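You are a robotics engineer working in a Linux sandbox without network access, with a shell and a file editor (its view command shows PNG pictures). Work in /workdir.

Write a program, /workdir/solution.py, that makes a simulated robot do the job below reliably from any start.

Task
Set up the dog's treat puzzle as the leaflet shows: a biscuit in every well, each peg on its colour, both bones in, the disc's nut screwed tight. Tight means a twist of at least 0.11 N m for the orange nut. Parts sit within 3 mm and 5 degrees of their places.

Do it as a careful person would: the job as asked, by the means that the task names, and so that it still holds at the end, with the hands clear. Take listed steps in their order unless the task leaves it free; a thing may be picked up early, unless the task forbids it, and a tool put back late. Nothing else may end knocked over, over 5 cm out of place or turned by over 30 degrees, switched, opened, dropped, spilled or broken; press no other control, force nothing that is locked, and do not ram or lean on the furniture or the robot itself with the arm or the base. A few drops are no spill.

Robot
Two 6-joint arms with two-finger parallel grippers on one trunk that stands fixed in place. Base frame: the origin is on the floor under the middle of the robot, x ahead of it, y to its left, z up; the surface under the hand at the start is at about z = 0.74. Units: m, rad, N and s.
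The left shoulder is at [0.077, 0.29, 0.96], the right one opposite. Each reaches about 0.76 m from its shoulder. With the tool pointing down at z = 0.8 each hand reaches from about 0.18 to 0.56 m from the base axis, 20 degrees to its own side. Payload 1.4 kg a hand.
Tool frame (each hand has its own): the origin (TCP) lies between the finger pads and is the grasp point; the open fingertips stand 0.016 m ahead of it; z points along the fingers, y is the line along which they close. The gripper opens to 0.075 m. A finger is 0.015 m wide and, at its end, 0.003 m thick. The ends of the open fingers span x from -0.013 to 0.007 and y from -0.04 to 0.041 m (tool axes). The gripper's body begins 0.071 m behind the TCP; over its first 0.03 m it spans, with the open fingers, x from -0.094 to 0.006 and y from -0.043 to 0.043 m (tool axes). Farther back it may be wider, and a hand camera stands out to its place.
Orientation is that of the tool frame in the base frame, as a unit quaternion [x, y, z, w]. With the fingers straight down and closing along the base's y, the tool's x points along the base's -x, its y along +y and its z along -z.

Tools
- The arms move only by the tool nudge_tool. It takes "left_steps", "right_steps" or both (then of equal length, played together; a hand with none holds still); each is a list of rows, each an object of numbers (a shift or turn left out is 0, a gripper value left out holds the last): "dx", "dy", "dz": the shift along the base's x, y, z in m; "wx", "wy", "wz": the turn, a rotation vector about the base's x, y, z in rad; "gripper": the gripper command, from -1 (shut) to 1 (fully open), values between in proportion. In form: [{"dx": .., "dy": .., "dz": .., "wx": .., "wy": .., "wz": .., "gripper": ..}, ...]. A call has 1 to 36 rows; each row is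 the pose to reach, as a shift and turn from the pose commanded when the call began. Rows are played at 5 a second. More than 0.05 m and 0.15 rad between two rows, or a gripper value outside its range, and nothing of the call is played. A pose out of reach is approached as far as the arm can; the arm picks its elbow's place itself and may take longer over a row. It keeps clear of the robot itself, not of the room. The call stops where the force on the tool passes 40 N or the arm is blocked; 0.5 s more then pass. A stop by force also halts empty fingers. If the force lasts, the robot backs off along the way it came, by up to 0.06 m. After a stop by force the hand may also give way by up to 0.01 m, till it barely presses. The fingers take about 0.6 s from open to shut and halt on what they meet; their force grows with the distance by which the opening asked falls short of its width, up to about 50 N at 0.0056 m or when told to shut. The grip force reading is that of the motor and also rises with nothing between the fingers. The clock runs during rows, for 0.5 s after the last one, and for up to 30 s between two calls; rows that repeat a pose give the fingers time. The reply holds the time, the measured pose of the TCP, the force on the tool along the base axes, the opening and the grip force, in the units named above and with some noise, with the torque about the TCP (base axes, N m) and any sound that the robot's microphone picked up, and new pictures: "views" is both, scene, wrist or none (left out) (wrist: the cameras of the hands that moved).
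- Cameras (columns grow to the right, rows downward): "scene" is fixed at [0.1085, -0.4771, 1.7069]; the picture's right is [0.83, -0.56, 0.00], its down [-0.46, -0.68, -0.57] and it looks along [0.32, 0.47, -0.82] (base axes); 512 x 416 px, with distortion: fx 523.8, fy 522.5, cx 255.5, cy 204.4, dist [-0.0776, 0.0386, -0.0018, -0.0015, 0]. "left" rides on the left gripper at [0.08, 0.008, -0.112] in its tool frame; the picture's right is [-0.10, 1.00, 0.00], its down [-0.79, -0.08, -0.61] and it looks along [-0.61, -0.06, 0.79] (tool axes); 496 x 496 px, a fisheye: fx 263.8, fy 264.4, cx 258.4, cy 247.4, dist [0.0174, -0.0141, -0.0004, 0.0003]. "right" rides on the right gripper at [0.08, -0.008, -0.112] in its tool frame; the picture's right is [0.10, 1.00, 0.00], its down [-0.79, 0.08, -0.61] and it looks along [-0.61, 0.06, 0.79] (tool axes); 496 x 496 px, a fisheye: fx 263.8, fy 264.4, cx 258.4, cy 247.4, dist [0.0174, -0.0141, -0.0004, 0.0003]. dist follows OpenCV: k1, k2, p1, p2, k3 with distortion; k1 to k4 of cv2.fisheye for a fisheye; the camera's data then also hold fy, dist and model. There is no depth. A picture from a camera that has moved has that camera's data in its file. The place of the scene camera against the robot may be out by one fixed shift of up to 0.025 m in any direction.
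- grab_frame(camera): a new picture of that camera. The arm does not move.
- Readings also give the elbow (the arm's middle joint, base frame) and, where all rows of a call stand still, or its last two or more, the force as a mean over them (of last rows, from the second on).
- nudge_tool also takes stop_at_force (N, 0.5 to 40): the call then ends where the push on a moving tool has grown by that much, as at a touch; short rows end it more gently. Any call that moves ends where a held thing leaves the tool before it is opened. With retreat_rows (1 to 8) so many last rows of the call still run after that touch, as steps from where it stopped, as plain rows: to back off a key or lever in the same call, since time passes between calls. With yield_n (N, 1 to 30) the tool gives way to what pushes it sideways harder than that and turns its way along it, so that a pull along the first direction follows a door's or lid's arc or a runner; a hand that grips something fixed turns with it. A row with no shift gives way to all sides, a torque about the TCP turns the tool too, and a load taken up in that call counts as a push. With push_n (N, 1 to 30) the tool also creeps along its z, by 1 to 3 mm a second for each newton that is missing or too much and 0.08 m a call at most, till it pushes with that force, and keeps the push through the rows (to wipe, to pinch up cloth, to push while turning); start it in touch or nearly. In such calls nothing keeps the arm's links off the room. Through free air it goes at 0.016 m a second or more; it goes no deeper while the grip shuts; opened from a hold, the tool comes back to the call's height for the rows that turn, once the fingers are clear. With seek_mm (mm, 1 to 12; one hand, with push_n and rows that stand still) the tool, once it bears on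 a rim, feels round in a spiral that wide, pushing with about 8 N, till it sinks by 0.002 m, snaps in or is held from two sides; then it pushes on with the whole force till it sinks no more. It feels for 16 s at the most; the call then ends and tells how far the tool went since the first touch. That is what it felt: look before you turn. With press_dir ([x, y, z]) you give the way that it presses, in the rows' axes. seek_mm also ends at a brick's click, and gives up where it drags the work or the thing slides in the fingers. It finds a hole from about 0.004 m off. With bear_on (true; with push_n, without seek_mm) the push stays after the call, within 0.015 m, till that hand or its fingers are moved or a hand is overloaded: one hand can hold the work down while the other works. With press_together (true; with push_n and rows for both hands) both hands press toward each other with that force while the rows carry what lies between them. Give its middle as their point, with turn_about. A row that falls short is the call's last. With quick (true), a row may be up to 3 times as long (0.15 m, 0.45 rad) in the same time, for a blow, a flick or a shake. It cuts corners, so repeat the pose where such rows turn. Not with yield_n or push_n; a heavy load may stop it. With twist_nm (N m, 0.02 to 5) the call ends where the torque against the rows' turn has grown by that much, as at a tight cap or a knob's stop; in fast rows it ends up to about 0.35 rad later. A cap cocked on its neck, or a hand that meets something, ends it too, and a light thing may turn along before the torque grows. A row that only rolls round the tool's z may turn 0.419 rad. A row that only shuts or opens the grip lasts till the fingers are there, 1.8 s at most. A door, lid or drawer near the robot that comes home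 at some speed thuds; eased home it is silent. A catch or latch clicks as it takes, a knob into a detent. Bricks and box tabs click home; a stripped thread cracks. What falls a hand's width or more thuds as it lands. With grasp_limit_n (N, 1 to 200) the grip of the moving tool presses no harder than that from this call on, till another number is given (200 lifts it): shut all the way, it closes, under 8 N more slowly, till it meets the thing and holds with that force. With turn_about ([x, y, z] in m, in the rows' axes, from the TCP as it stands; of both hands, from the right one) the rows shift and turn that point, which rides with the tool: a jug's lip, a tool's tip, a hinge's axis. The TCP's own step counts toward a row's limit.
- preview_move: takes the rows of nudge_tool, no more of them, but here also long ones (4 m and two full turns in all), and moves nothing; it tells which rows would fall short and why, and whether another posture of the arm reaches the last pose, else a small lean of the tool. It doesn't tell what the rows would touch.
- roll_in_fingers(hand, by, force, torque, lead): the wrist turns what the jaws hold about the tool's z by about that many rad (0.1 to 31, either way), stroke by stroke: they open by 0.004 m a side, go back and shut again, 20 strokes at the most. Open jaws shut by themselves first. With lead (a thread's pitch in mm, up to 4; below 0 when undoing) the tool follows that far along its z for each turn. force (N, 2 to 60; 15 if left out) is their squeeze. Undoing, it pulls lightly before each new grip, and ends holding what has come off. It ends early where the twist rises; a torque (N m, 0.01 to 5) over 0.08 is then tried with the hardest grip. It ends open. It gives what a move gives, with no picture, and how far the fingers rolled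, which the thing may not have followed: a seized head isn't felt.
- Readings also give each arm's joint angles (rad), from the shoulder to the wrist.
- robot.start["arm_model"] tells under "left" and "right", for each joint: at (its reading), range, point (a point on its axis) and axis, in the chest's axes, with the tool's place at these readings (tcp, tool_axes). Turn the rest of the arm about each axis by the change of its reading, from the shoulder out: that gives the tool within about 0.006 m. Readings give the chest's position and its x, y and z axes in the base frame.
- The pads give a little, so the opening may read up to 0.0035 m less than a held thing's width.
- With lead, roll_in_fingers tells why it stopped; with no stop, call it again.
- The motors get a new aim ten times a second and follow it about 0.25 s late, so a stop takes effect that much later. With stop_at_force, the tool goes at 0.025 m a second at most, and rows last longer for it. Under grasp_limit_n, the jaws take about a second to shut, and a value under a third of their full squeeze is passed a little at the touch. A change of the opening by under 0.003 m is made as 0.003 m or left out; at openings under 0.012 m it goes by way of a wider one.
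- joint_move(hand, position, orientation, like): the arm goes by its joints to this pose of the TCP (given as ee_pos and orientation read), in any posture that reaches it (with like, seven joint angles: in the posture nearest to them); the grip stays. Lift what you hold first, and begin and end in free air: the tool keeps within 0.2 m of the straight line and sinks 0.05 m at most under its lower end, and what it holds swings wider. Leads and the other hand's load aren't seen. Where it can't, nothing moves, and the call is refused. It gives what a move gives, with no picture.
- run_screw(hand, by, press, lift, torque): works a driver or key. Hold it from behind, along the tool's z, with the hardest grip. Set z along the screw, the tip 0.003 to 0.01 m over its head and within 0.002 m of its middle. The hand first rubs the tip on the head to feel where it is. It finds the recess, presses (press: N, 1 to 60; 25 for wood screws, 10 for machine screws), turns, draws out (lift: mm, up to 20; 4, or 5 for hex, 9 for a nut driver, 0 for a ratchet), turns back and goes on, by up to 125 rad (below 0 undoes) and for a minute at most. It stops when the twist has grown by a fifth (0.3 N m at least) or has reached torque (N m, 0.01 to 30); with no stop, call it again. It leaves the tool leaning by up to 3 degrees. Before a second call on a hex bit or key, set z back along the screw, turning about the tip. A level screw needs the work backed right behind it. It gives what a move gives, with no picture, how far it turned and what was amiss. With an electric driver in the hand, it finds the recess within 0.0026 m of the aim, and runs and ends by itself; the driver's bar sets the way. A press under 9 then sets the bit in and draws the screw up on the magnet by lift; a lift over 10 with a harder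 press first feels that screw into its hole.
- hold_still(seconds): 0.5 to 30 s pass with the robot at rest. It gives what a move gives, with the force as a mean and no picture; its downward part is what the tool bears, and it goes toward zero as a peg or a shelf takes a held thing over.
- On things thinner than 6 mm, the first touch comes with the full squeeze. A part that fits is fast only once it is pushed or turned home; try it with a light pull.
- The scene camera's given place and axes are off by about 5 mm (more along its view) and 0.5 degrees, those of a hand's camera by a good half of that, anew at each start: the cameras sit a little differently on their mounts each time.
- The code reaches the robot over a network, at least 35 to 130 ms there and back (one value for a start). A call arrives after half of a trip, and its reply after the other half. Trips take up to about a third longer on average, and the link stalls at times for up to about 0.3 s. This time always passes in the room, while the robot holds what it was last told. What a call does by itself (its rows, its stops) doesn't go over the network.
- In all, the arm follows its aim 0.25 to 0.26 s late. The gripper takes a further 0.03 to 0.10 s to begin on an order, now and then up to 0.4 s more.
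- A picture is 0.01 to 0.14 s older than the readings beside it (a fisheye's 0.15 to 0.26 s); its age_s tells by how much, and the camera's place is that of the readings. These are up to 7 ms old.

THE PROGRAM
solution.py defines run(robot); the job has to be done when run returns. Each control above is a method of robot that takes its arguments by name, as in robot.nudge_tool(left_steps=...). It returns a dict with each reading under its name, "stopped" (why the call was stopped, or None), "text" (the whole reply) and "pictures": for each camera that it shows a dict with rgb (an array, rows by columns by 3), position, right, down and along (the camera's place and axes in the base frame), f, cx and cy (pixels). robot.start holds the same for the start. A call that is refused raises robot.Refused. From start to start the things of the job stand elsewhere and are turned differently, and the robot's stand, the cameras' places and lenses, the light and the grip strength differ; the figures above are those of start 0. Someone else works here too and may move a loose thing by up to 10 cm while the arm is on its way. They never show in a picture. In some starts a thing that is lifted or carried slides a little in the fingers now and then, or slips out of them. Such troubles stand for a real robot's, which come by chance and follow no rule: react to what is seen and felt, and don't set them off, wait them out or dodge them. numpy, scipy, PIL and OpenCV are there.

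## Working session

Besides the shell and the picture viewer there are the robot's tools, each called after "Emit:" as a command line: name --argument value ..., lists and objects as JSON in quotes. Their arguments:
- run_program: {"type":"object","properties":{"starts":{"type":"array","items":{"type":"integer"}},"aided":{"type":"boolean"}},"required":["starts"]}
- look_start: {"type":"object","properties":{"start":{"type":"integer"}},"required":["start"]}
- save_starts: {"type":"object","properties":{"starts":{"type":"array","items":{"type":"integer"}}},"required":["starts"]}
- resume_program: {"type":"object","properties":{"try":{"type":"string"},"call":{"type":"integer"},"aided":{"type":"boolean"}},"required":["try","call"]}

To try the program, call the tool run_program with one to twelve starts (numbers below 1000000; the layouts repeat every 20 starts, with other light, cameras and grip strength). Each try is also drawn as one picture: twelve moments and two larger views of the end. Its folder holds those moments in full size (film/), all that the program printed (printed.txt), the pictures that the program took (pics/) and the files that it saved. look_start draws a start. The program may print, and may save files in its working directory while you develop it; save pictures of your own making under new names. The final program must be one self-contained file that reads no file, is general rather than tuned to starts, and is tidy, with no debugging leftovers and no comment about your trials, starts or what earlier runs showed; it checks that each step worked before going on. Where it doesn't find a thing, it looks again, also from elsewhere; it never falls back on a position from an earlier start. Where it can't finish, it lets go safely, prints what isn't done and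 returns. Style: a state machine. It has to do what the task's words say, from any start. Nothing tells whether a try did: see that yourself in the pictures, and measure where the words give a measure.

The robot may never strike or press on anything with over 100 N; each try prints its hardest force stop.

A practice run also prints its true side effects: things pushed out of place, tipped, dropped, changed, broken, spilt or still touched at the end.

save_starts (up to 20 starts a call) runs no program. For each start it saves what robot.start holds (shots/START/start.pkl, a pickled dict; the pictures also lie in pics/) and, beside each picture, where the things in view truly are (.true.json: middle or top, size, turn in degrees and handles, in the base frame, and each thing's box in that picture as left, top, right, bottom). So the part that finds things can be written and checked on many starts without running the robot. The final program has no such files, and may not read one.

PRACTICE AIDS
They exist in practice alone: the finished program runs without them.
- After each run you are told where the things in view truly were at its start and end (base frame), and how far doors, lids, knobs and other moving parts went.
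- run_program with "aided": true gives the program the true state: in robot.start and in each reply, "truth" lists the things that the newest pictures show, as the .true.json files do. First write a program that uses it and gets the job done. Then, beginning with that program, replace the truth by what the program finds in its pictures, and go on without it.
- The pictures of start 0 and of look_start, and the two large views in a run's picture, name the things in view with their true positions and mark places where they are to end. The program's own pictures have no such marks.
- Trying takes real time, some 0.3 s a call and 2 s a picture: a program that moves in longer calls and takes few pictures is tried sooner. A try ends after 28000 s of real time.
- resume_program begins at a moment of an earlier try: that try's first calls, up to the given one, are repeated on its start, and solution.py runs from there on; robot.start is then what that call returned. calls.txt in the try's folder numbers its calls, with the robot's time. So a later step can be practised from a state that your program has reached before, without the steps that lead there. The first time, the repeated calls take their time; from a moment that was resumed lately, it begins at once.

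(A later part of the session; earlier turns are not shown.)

```bash
cd /workdir; cat > show.py <<'EOF'
import pickle, cv2, numpy as np, sys
def montage(ims,cols,out,scale=1):
    ims=list(ims)
    while len(ims)%cols: ims.append(np.zeros_like(ims[0]))
    m=np.vstack([np.hstack(ims[i:i+cols]) for i in range(0,len(ims),cols)])
    if scale!=1: m=cv2.resize(m,None,fx=scale,fy=scale,interpolation=cv2.INTER_CUBIC if scale>1 else cv2.INTER_AREA)
    cv2.imwrite(out,m)
def lab(im,t):
    im=im.copy(); cv2.putText(im,str(t),(5,22),0,0.7,(0,255,255),2); return im
EOF
python3 -c "
from show import *
L=pickle.load(open('runs/002_start0/log.pkl','rb'))
def g(i): return lab(list(L[i]['pictures'].values())[0]['rgb'][:,:,::-1],i)
montage([g(i) for i in [1,2,3,5,6,7]],3,'tmp/a.png')
montage([g(i) for i in [8,9,10,11,12,13]],3,'tmp/b.png')
montage([g(i) for i in [15,16,17,18,19,21]],3,'tmp/c.png')
for i in [4,5,7,15]: print(i,L[i]['text'][:600])
"
```

```text
4 time: 7.5
left_ee_pos: [0.4531, 0.0916, 0.9237]
left_orientation: [0.169, 0.985, -0.003, 0.014]
left_ft_force: [1.1, 0.0, -0.9]
left_torque: [-0.03, -0.06, -0.01]
left_width: 0.075
left_grasp_force: 0.1
left_joint angles: [0.475, 0.949, 0.0, 0.654, 1.508, 1.573, 0.134]
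left_elbow: [0.269, 0.1929, 1.1141]
left hand out of reach, approached as far as the arm can: row 1 (row 1: joint 4 at its end (1 is at the shoulder); short by 0.01 m and 0.087 rad)
right_ee_pos: [0.2597, -0.4688, 0.9695]
right_orientation: [0.0, 1.0, -0.007, -0.008]
right_ft_force: [-0.2, 0.0, 0.6]
right_torque: [0.01, 0.04, 0.
5 time: 9.2
left_ee_pos: [0.4479, 0.1675, 0.8622]
left_orientation: [0.106, 0.989, 0.008, -0.099]
left_ft_force: [-6.3, 2.2, 0.0]
left_torque: [0.01, -0.14, -0.01]
left_width: 0.075
left_grasp_force: 0.0
left_joint angles: [0.309, 1.04, 0.0, 0.789, 1.51, 1.546, 0.093]
left_elbow: [0.2963, 0.2249, 1.094]
left hand out of reach, approached as far as the arm can: row 5 (row 5: joint 4 at its end (1 is at the shoulder); short by 0.025 m and 0.07 rad)
right_ee_pos: [0.2596, -0.4689, 0.9695]
right_orientation: [0.0, 1.0, -0.007, -0.008]
right_ft_force: [0.3, 0.1, 0.0]
right_torque: [0.02, 0.03, 0.03]

7 time: 12.9
left_ee_pos: [0.4586, 0.0071, 0.8523]
left_orientation: [0.291, 0.956, -0.013, 0.041]
left_ft_force: [0.5, 0.9, -1.6]
left_torque: [-0.09, -0.1, -0.03]
left_width: 0.075
left_grasp_force: 0.0
left_joint angles: [0.63, 1.267, 0.0, 0.318, 1.47, 1.573, 0.04]
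left_elbow: [0.2798, 0.1399, 1.0391]
left hand out of reach, approached as far as the arm can: row 5 (row 5: joint 4 at its end (1 is at the shoulder); short by 0.016 m and 0.052 rad)
right_ee_pos: [0.2596, -0.469, 0.9695]
right_orientation: [0.0, 1.0, -0.007, -0.008]
right_ft_force: [0.1, -0.1, 0.9]
right_torque: [0.01, 0.02, -0.0
15 time: 30.1
left_ee_pos: [0.3511, 0.3025, 0.9468]
left_orientation: [-0.003, 1.0, 0.0, 0.003]
left_ft_force: [0.4, 0.8, 0.2]
left_torque: [0.04, -0.04, 0.02]
left_width: 0.075
left_grasp_force: 0.0
left_joint angles: [-0.009, 0.244, 0.0, 1.682, 1.211, 1.571, -0.002]
left_elbow: [0.1441, 0.301, 1.216]
right_ee_pos: [0.4403, -0.2605, 0.9046]
right_orientation: [-0.048, 0.995, -0.003, -0.091]
right_ft_force: [-2.4, -0.2, -0.8]
right_torque: [0.0, -0.11, -0.02]
right_width: 0.075
right_grasp_force: 0.0
right_joint angles: [0.101, 0.843, 0.0, 0.979, 1.501, 1.569, 0.007]
right_elbow: [0.276, -0.278, 
```

View /workdir/tmp/a.png

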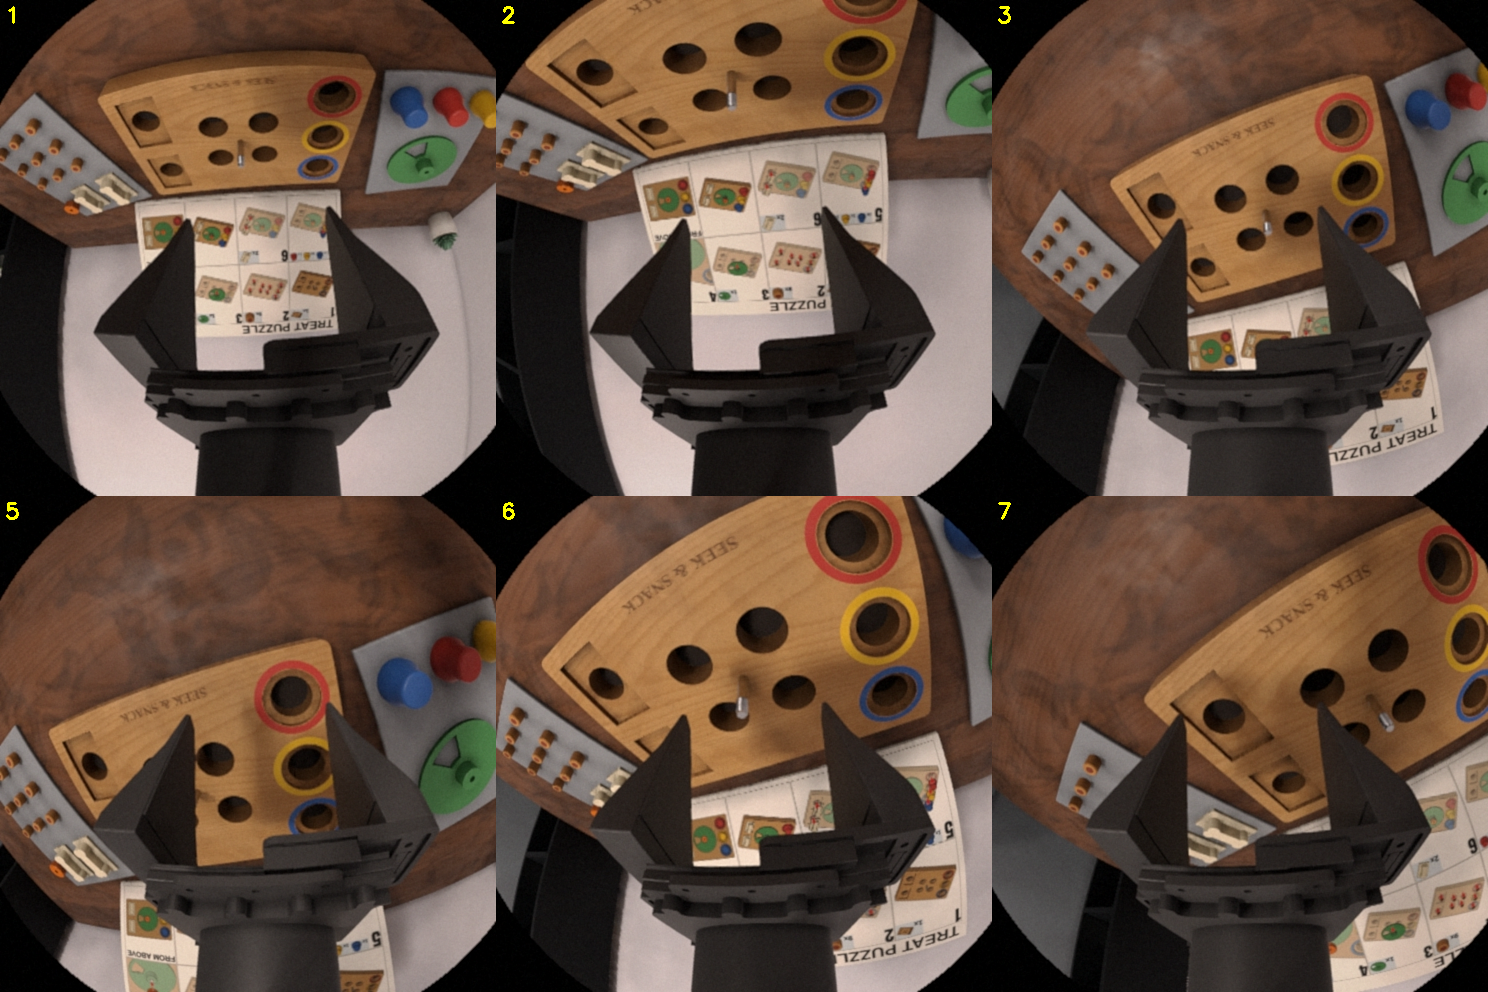

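View /workdir/tmp/b.png

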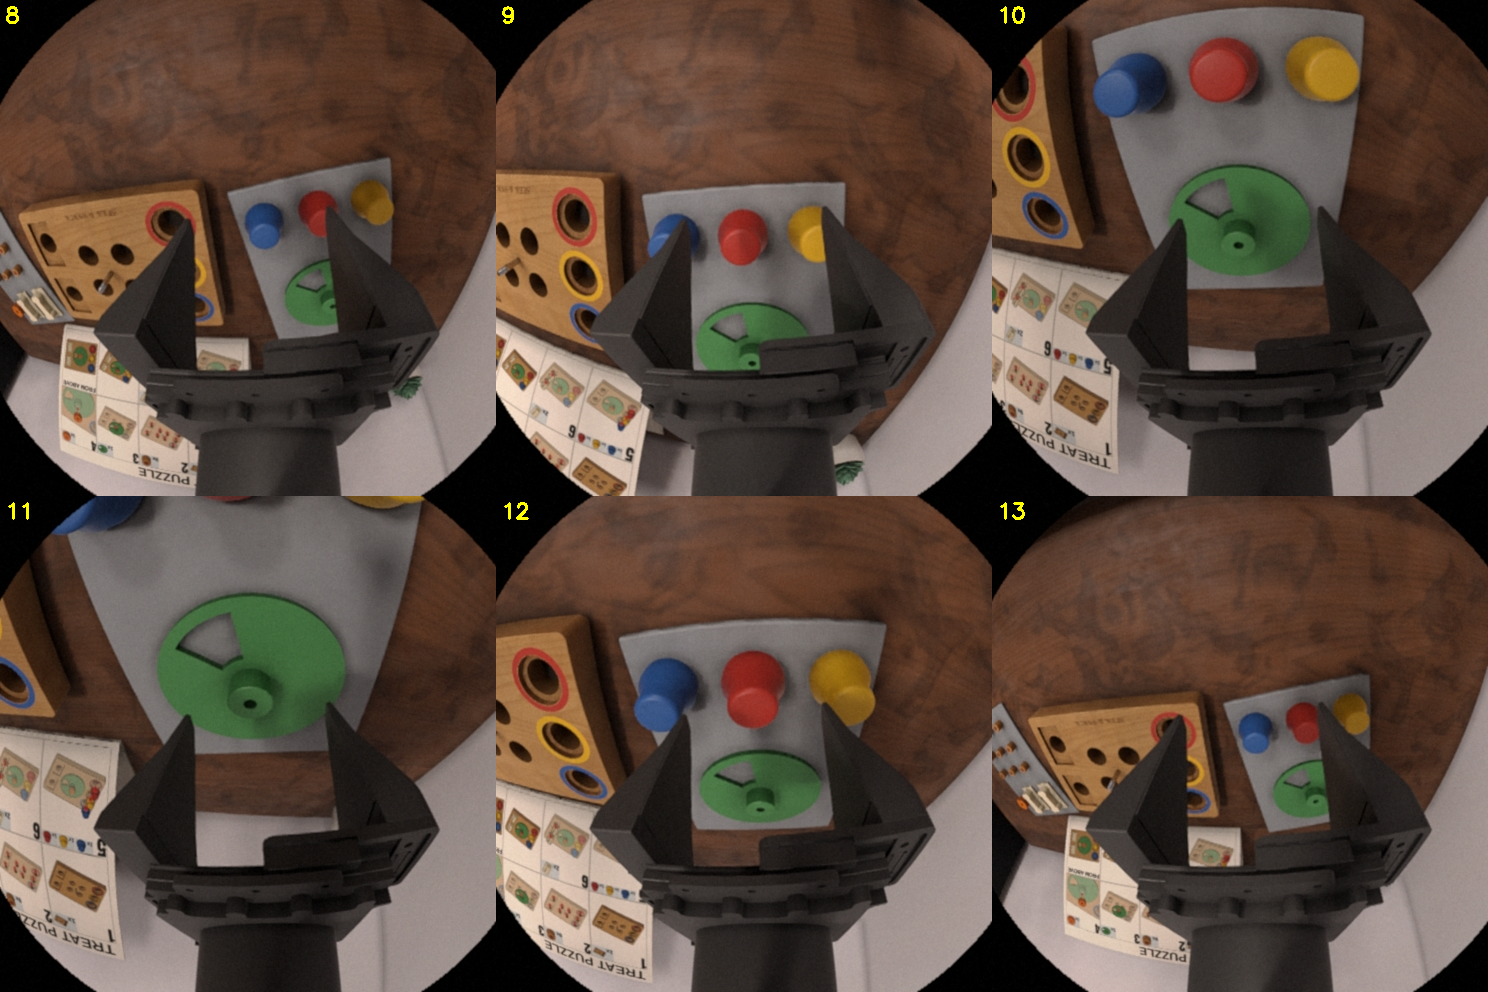

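View /workdir/tmp/c.png

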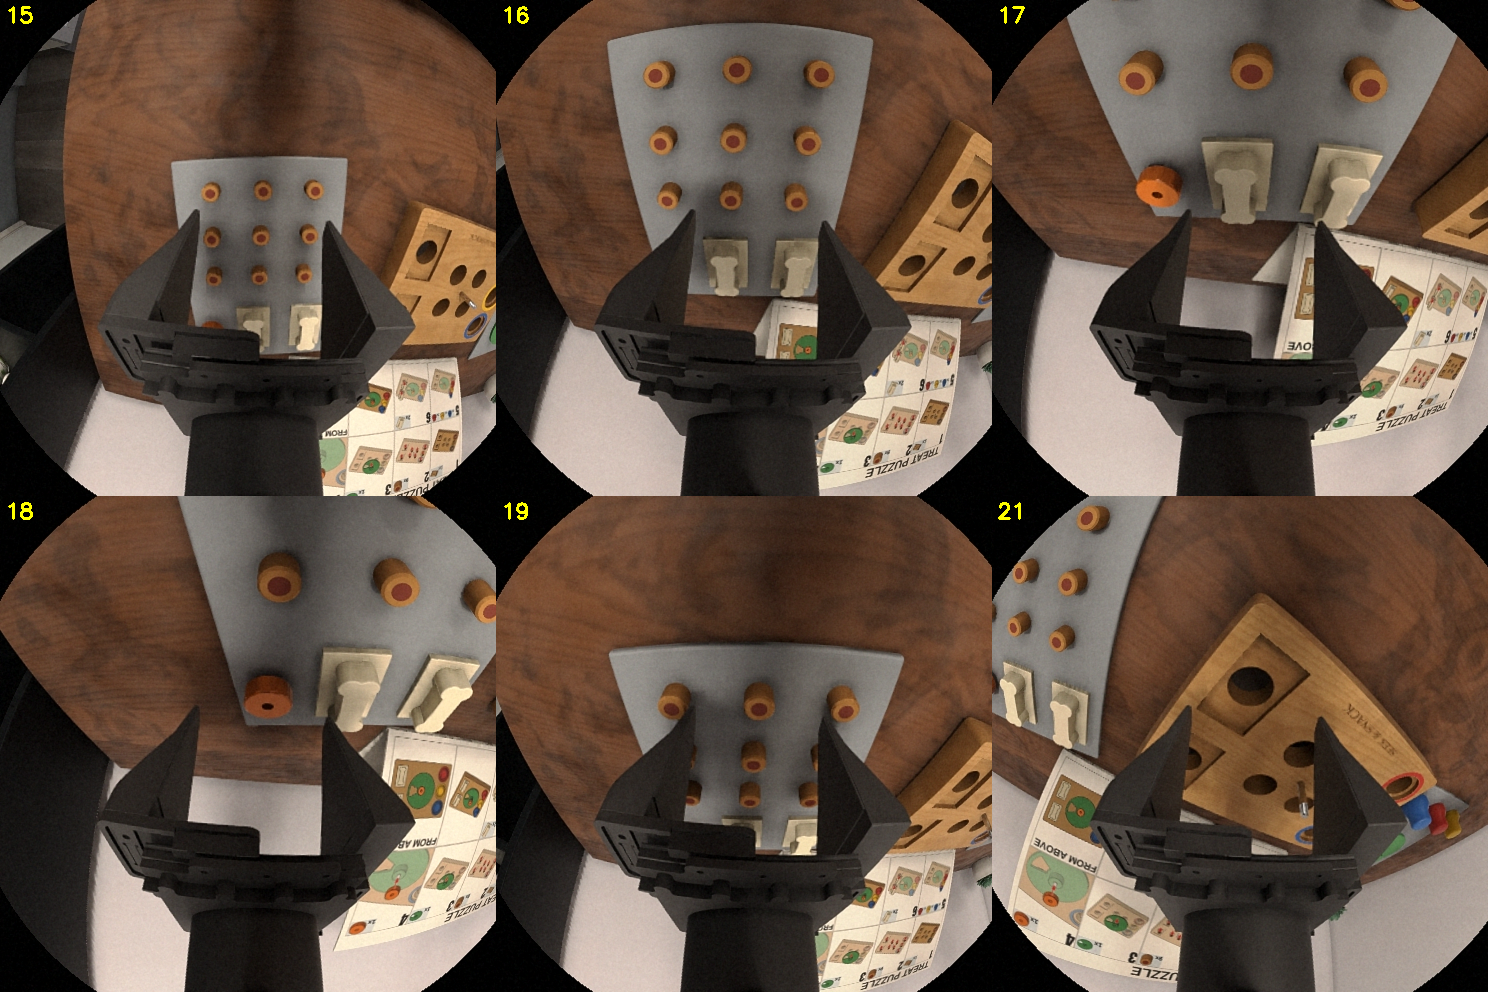

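```bash
cd /workdir; cat > cam.py <<'EOF'
import numpy as np, cv2
from scipy.spatial.transform import Rotation as Rot
np.set_printoptions(precision=4,suppress=True,linewidth=200)
class Cam:
    def __init__(s,d):
        s.d=d; s.rgb=d['rgb']; s.t=np.array(d['position'],float)
        s.R=Rot.from_matrix(np.array([d['right'],d['down'],d['along']]).T).as_matrix()
        s.f=np.array([d['f'],d['fy']]); s.c=np.array([d['cx'],d['cy']]); s.k=np.array(d['dist']); s.fish=d['model']=='fisheye'
    def projc(s,X):
        if s.fish:
            r=np.hypot(X[...,0],X[...,1])+1e-12; th=np.arctan2(r,X[...,2]); t2=th*th; k=s.k
            td=th*(1+t2*(k[0]+t2*(k[1]+t2*(k[2]+t2*k[3]))))
            return X[...,:2]*(td/r)[...,None]*s.f+s.c
        x=X[...,0]/X[...,2]; y=X[...,1]/X[...,2]; r2=x*x+y*y; k1,k2,p1,p2,k3=s.k
        g=1+r2*(k1+r2*(k2+r2*k3))
        return np.stack([x*g+2*p1*x*y+p2*(r2+2*x*x),y*g+p1*(r2+2*y*y)+2*p2*x*y],-1)*s.f+s.c
    def proj(s,P): return s.projc((np.asarray(P,float)-s.t)@s.R)
    def rayc(s,uv):
        m=(np.asarray(uv,float)-s.c)/s.f
        if s.fish:
            td=np.linalg.norm(m,axis=-1)+1e-12; th=td.copy(); k=s.k
            for _ in range(8):
                t2=th*th; th=td/(1+t2*(k[0]+t2*(k[1]+t2*(k[2]+t2*k[3]))))
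            return np.concatenate([m*(np.sin(th)/td)[...,None],np.cos(th)[...,None]],-1)
        p=cv2.undistortPoints(m.reshape(-1,1,2),np.eye(3),s.k).reshape(m.shape)
        v=np.concatenate([p,np.ones(p.shape[:-1]+(1,))],-1); return v/np.linalg.norm(v,axis=-1,keepdims=True)
    def ray(s,uv): return s.rayc(uv)@s.R.T
    def plane(s,uv,z):
        r=s.ray(uv); return s.t+r*((z-s.t[2])/r[...,2])[...,None]
    def warp(s,P):
        uv=s.proj(P).astype(np.float32); return cv2.remap(s.rgb,uv[...,0],uv[...,1],cv2.INTER_CUBIC)
    def top(s,cx,cy,z,half,res):
        a=np.arange(-half,half,res); X,Y=np.meshgrid(cx-a,cy-a,indexing='ij')
        return s.warp(np.stack([X,Y,np.full_like(X,z)],-1))
EOF
python3 -c "
from cam import *; from show import *
# leaflet corners from scene pictures
import pickle
S={i:Cam(pickle.load(open(f'shots/{i}/start.pkl','rb'))['pictures']['scene']) for i in [0,6,11,15,14]}
px={0:[(343,11),(484,122),(396,234),(284,118)],6:[(125,61),(284,52),(283,143),(143,151)],11:[(1166-1024,452-416),(1336-1024,451-416),(1326-1024,550-416),(1184-1024,552-416)],15:[(165,460-416),(321,468-416),(311,560-416),(173,552-416)]}
C=[]
for k in range(4):
    A=np.zeros((3,3));b=np.zeros(3)
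    for i in px:
        r=S[i].ray(np.array(px[i][k])); M=np.eye(3)-np.outer(r,r); A+=M;b+=M@S[i].t
    C.append(np.linalg.solve(A,b)); print(C[-1])
L=pickle.load(open('runs/002_start0/log.pkl','rb'))
C=np.array(C); u,v=np.meshgrid(np.linspace(-0.1,1.1,900),np.linspace(-0.1,1.1,640))
P=(C[0]*(1-u[...,None])+C[1]*u[...,None])*(1-v[...,None])+(C[3]*(1-u[...,None])+C[2]*u[...,None])*v[...,None]
ims=[Cam(list(L[i]['pictures'].values())[0]).warp(P)[:,:,::-1] for i in [2,18,21,11]]
montage(ims,2,'tmp/a.png')
"
```

```text
[0.8999 0.3025 0.9551]
[ 0.8899 -0.1405  0.9726]
[ 0.7379 -0.1418  0.6962]
[0.7416 0.3032 0.681 ]
```

View /workdir/tmp/a.png

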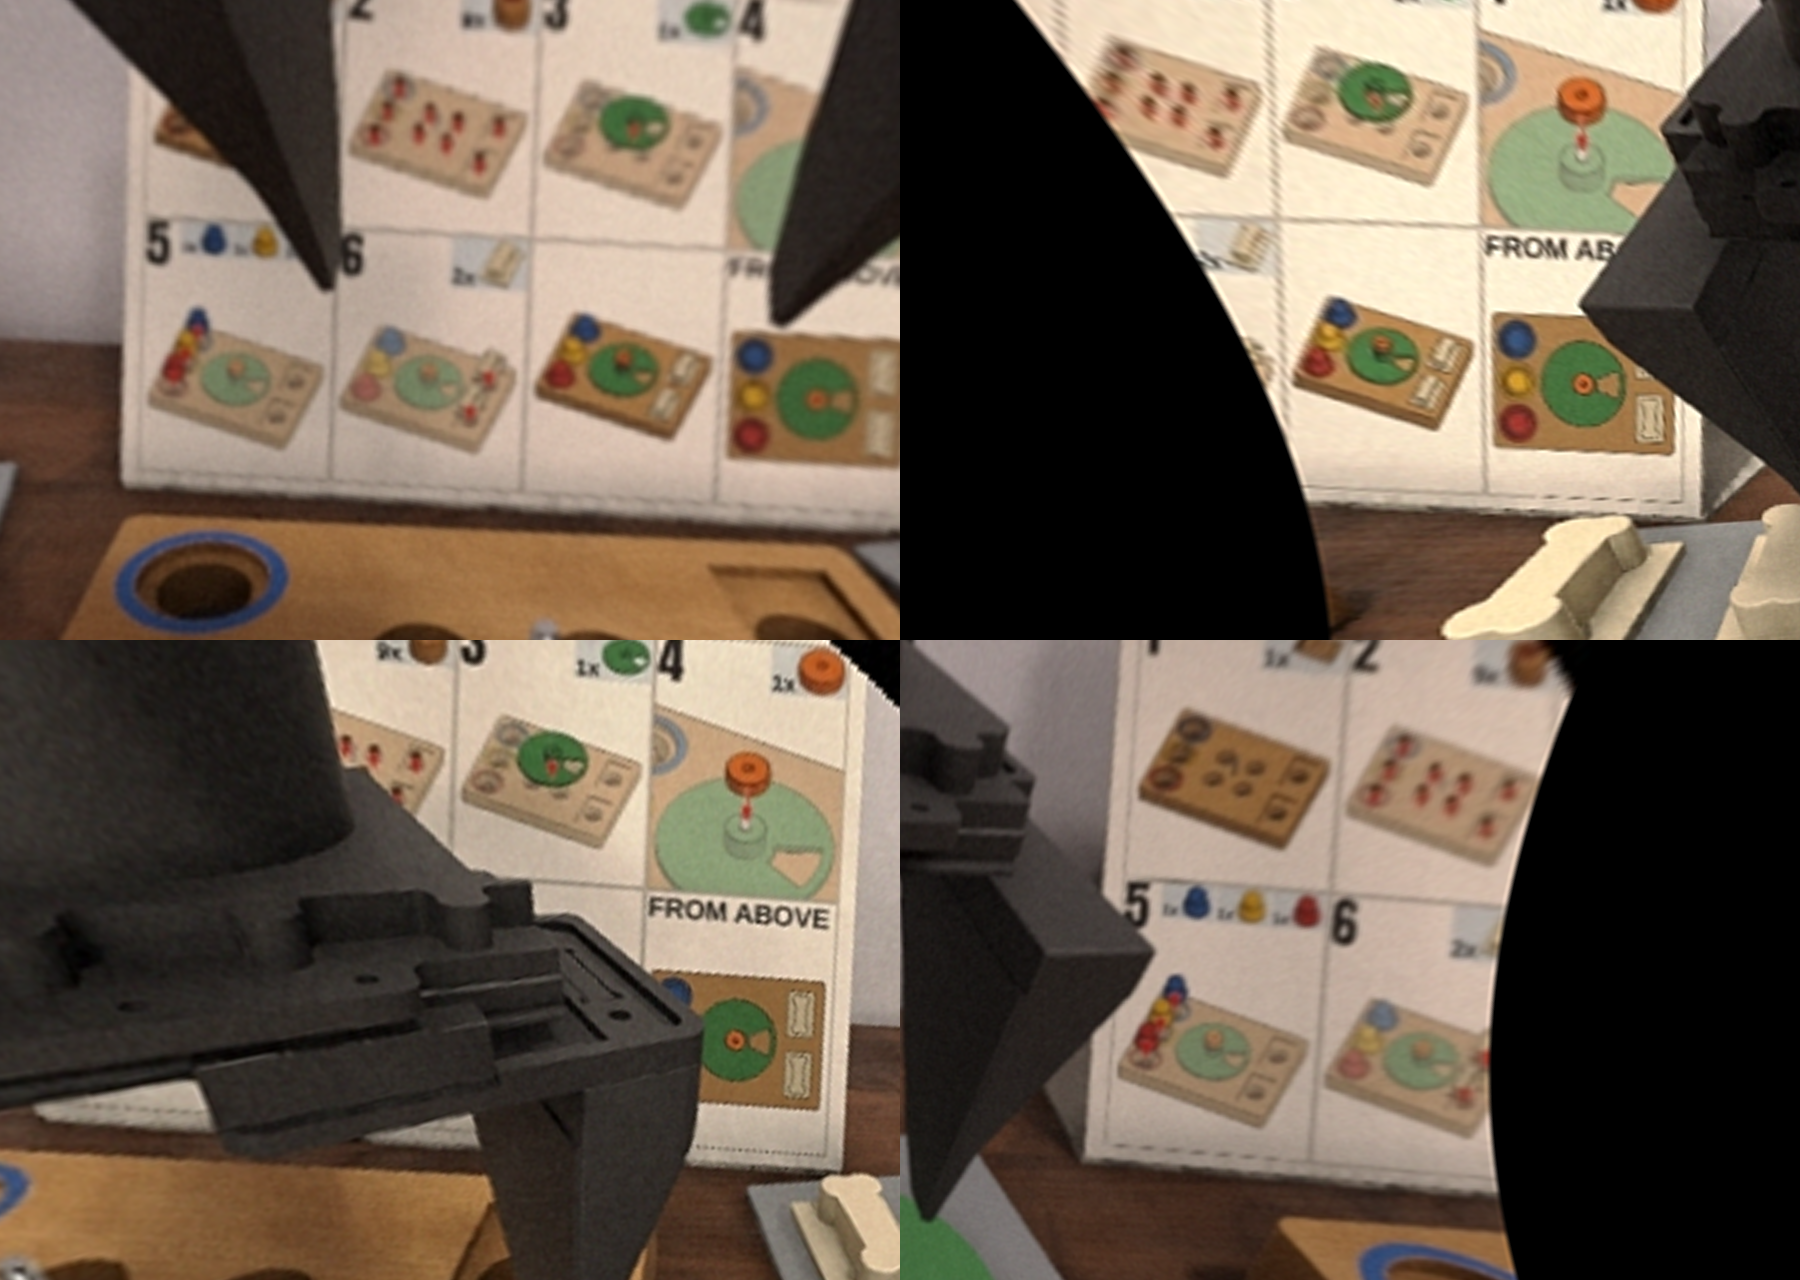

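```bash
cd /workdir; python3 -c "
from cam import *; from show import *
L=pickle.load(open('runs/002_start0/log.pkl','rb'))
def C(i): return Cam(list(L[i]['pictures'].values())[0])
ims=[lab(C(i).top(0.53,0.085,0.778,0.18,0.0005)[:,:,::-1],i) for i in [1,6,7,21]]
montage(ims,2,'tmp/a.png')
"
```

```text
(no output)
```

View /workdir/tmp/a.png

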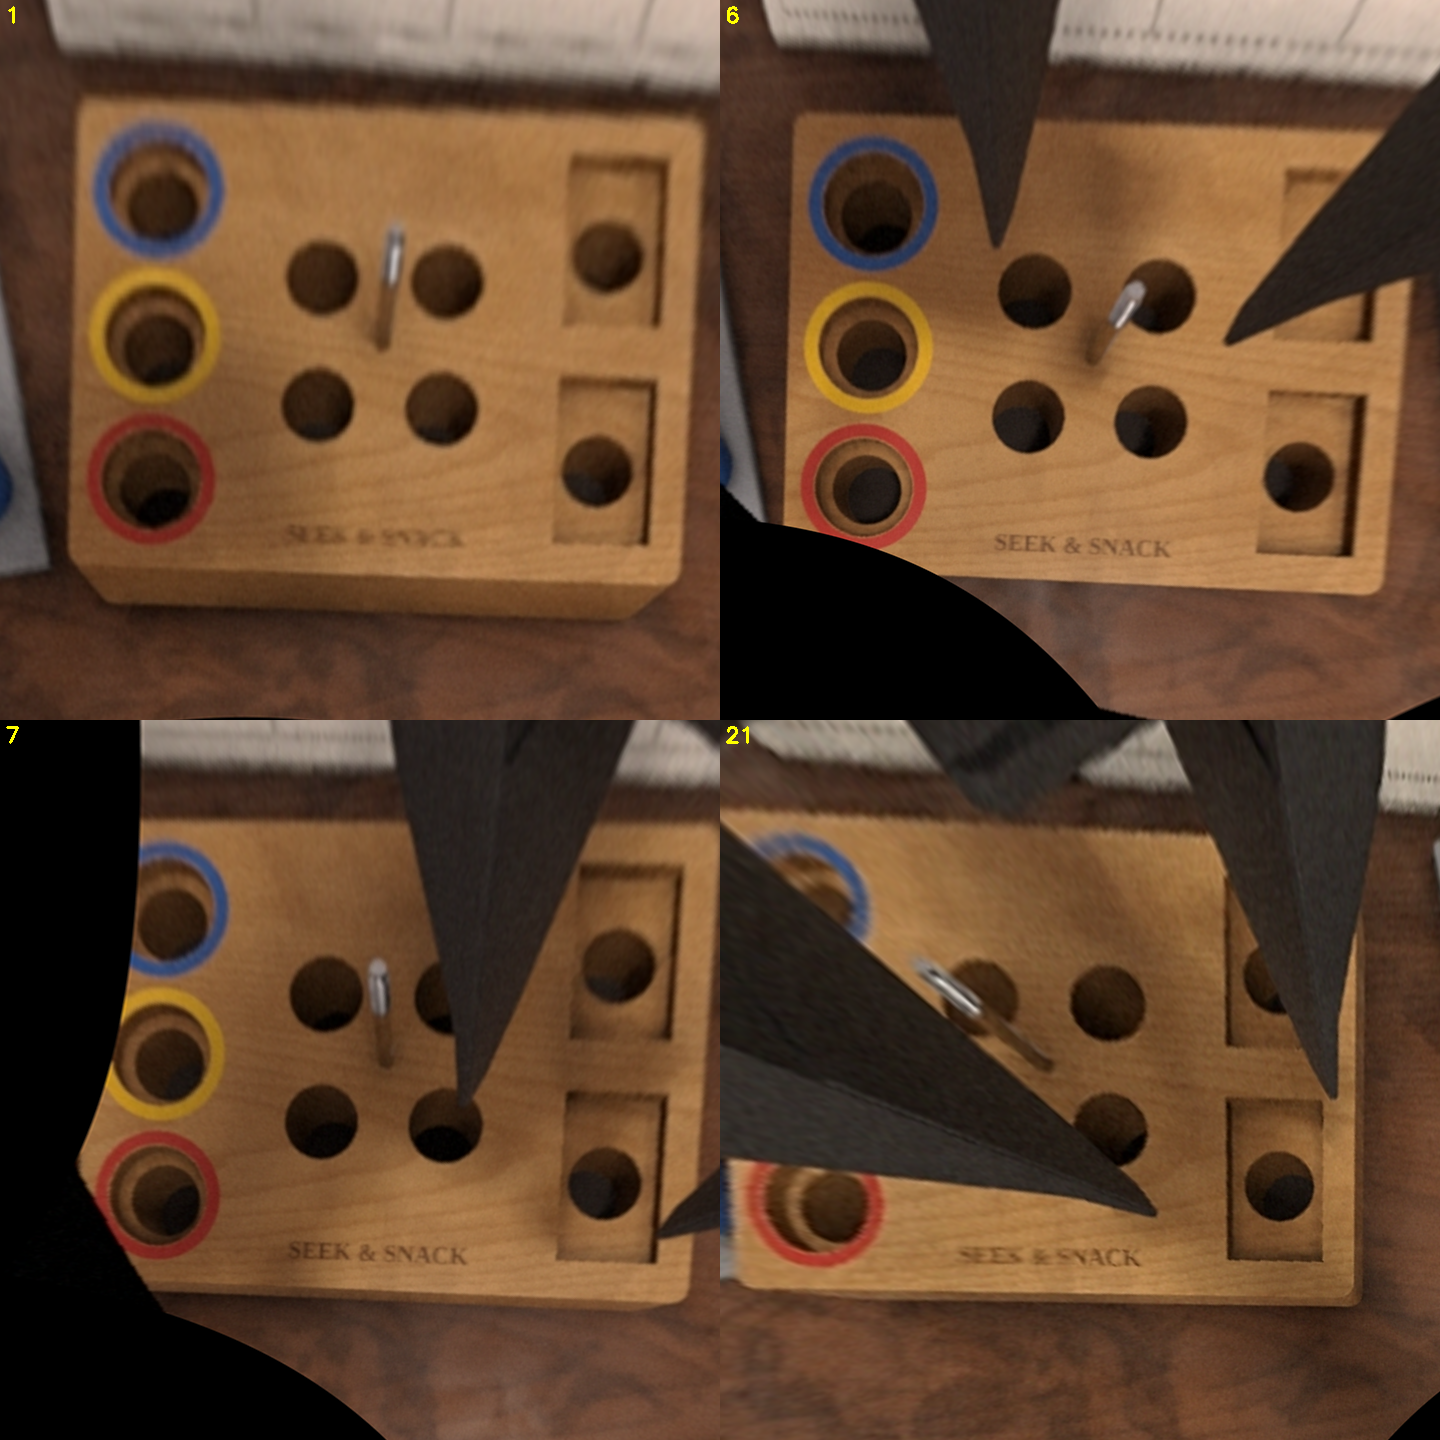

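```bash
cd /workdir; python3 -c "
from cam import *; from show import *
L=pickle.load(open('runs/002_start0/log.pkl','rb'))
def C(i): return Cam(list(L[i]['pictures'].values())[0])
def crop(i,x0,y0,w=186,h=150): return lab(cv2.resize((255*(C(i).rgb[y0:y0+h,x0:x0+w,::-1]/255.)**0.6).astype(np.uint8),None,fx=4,fy=4,interpolation=cv2.INTER_CUBIC),i)
montage([crop(18,165,130),crop(18,305,110),crop(26,165,180),crop(11,160,95),crop(12,130,125),crop(6,160,110)],2,'tmp/a.png')
"
```

```text
(no output)
```

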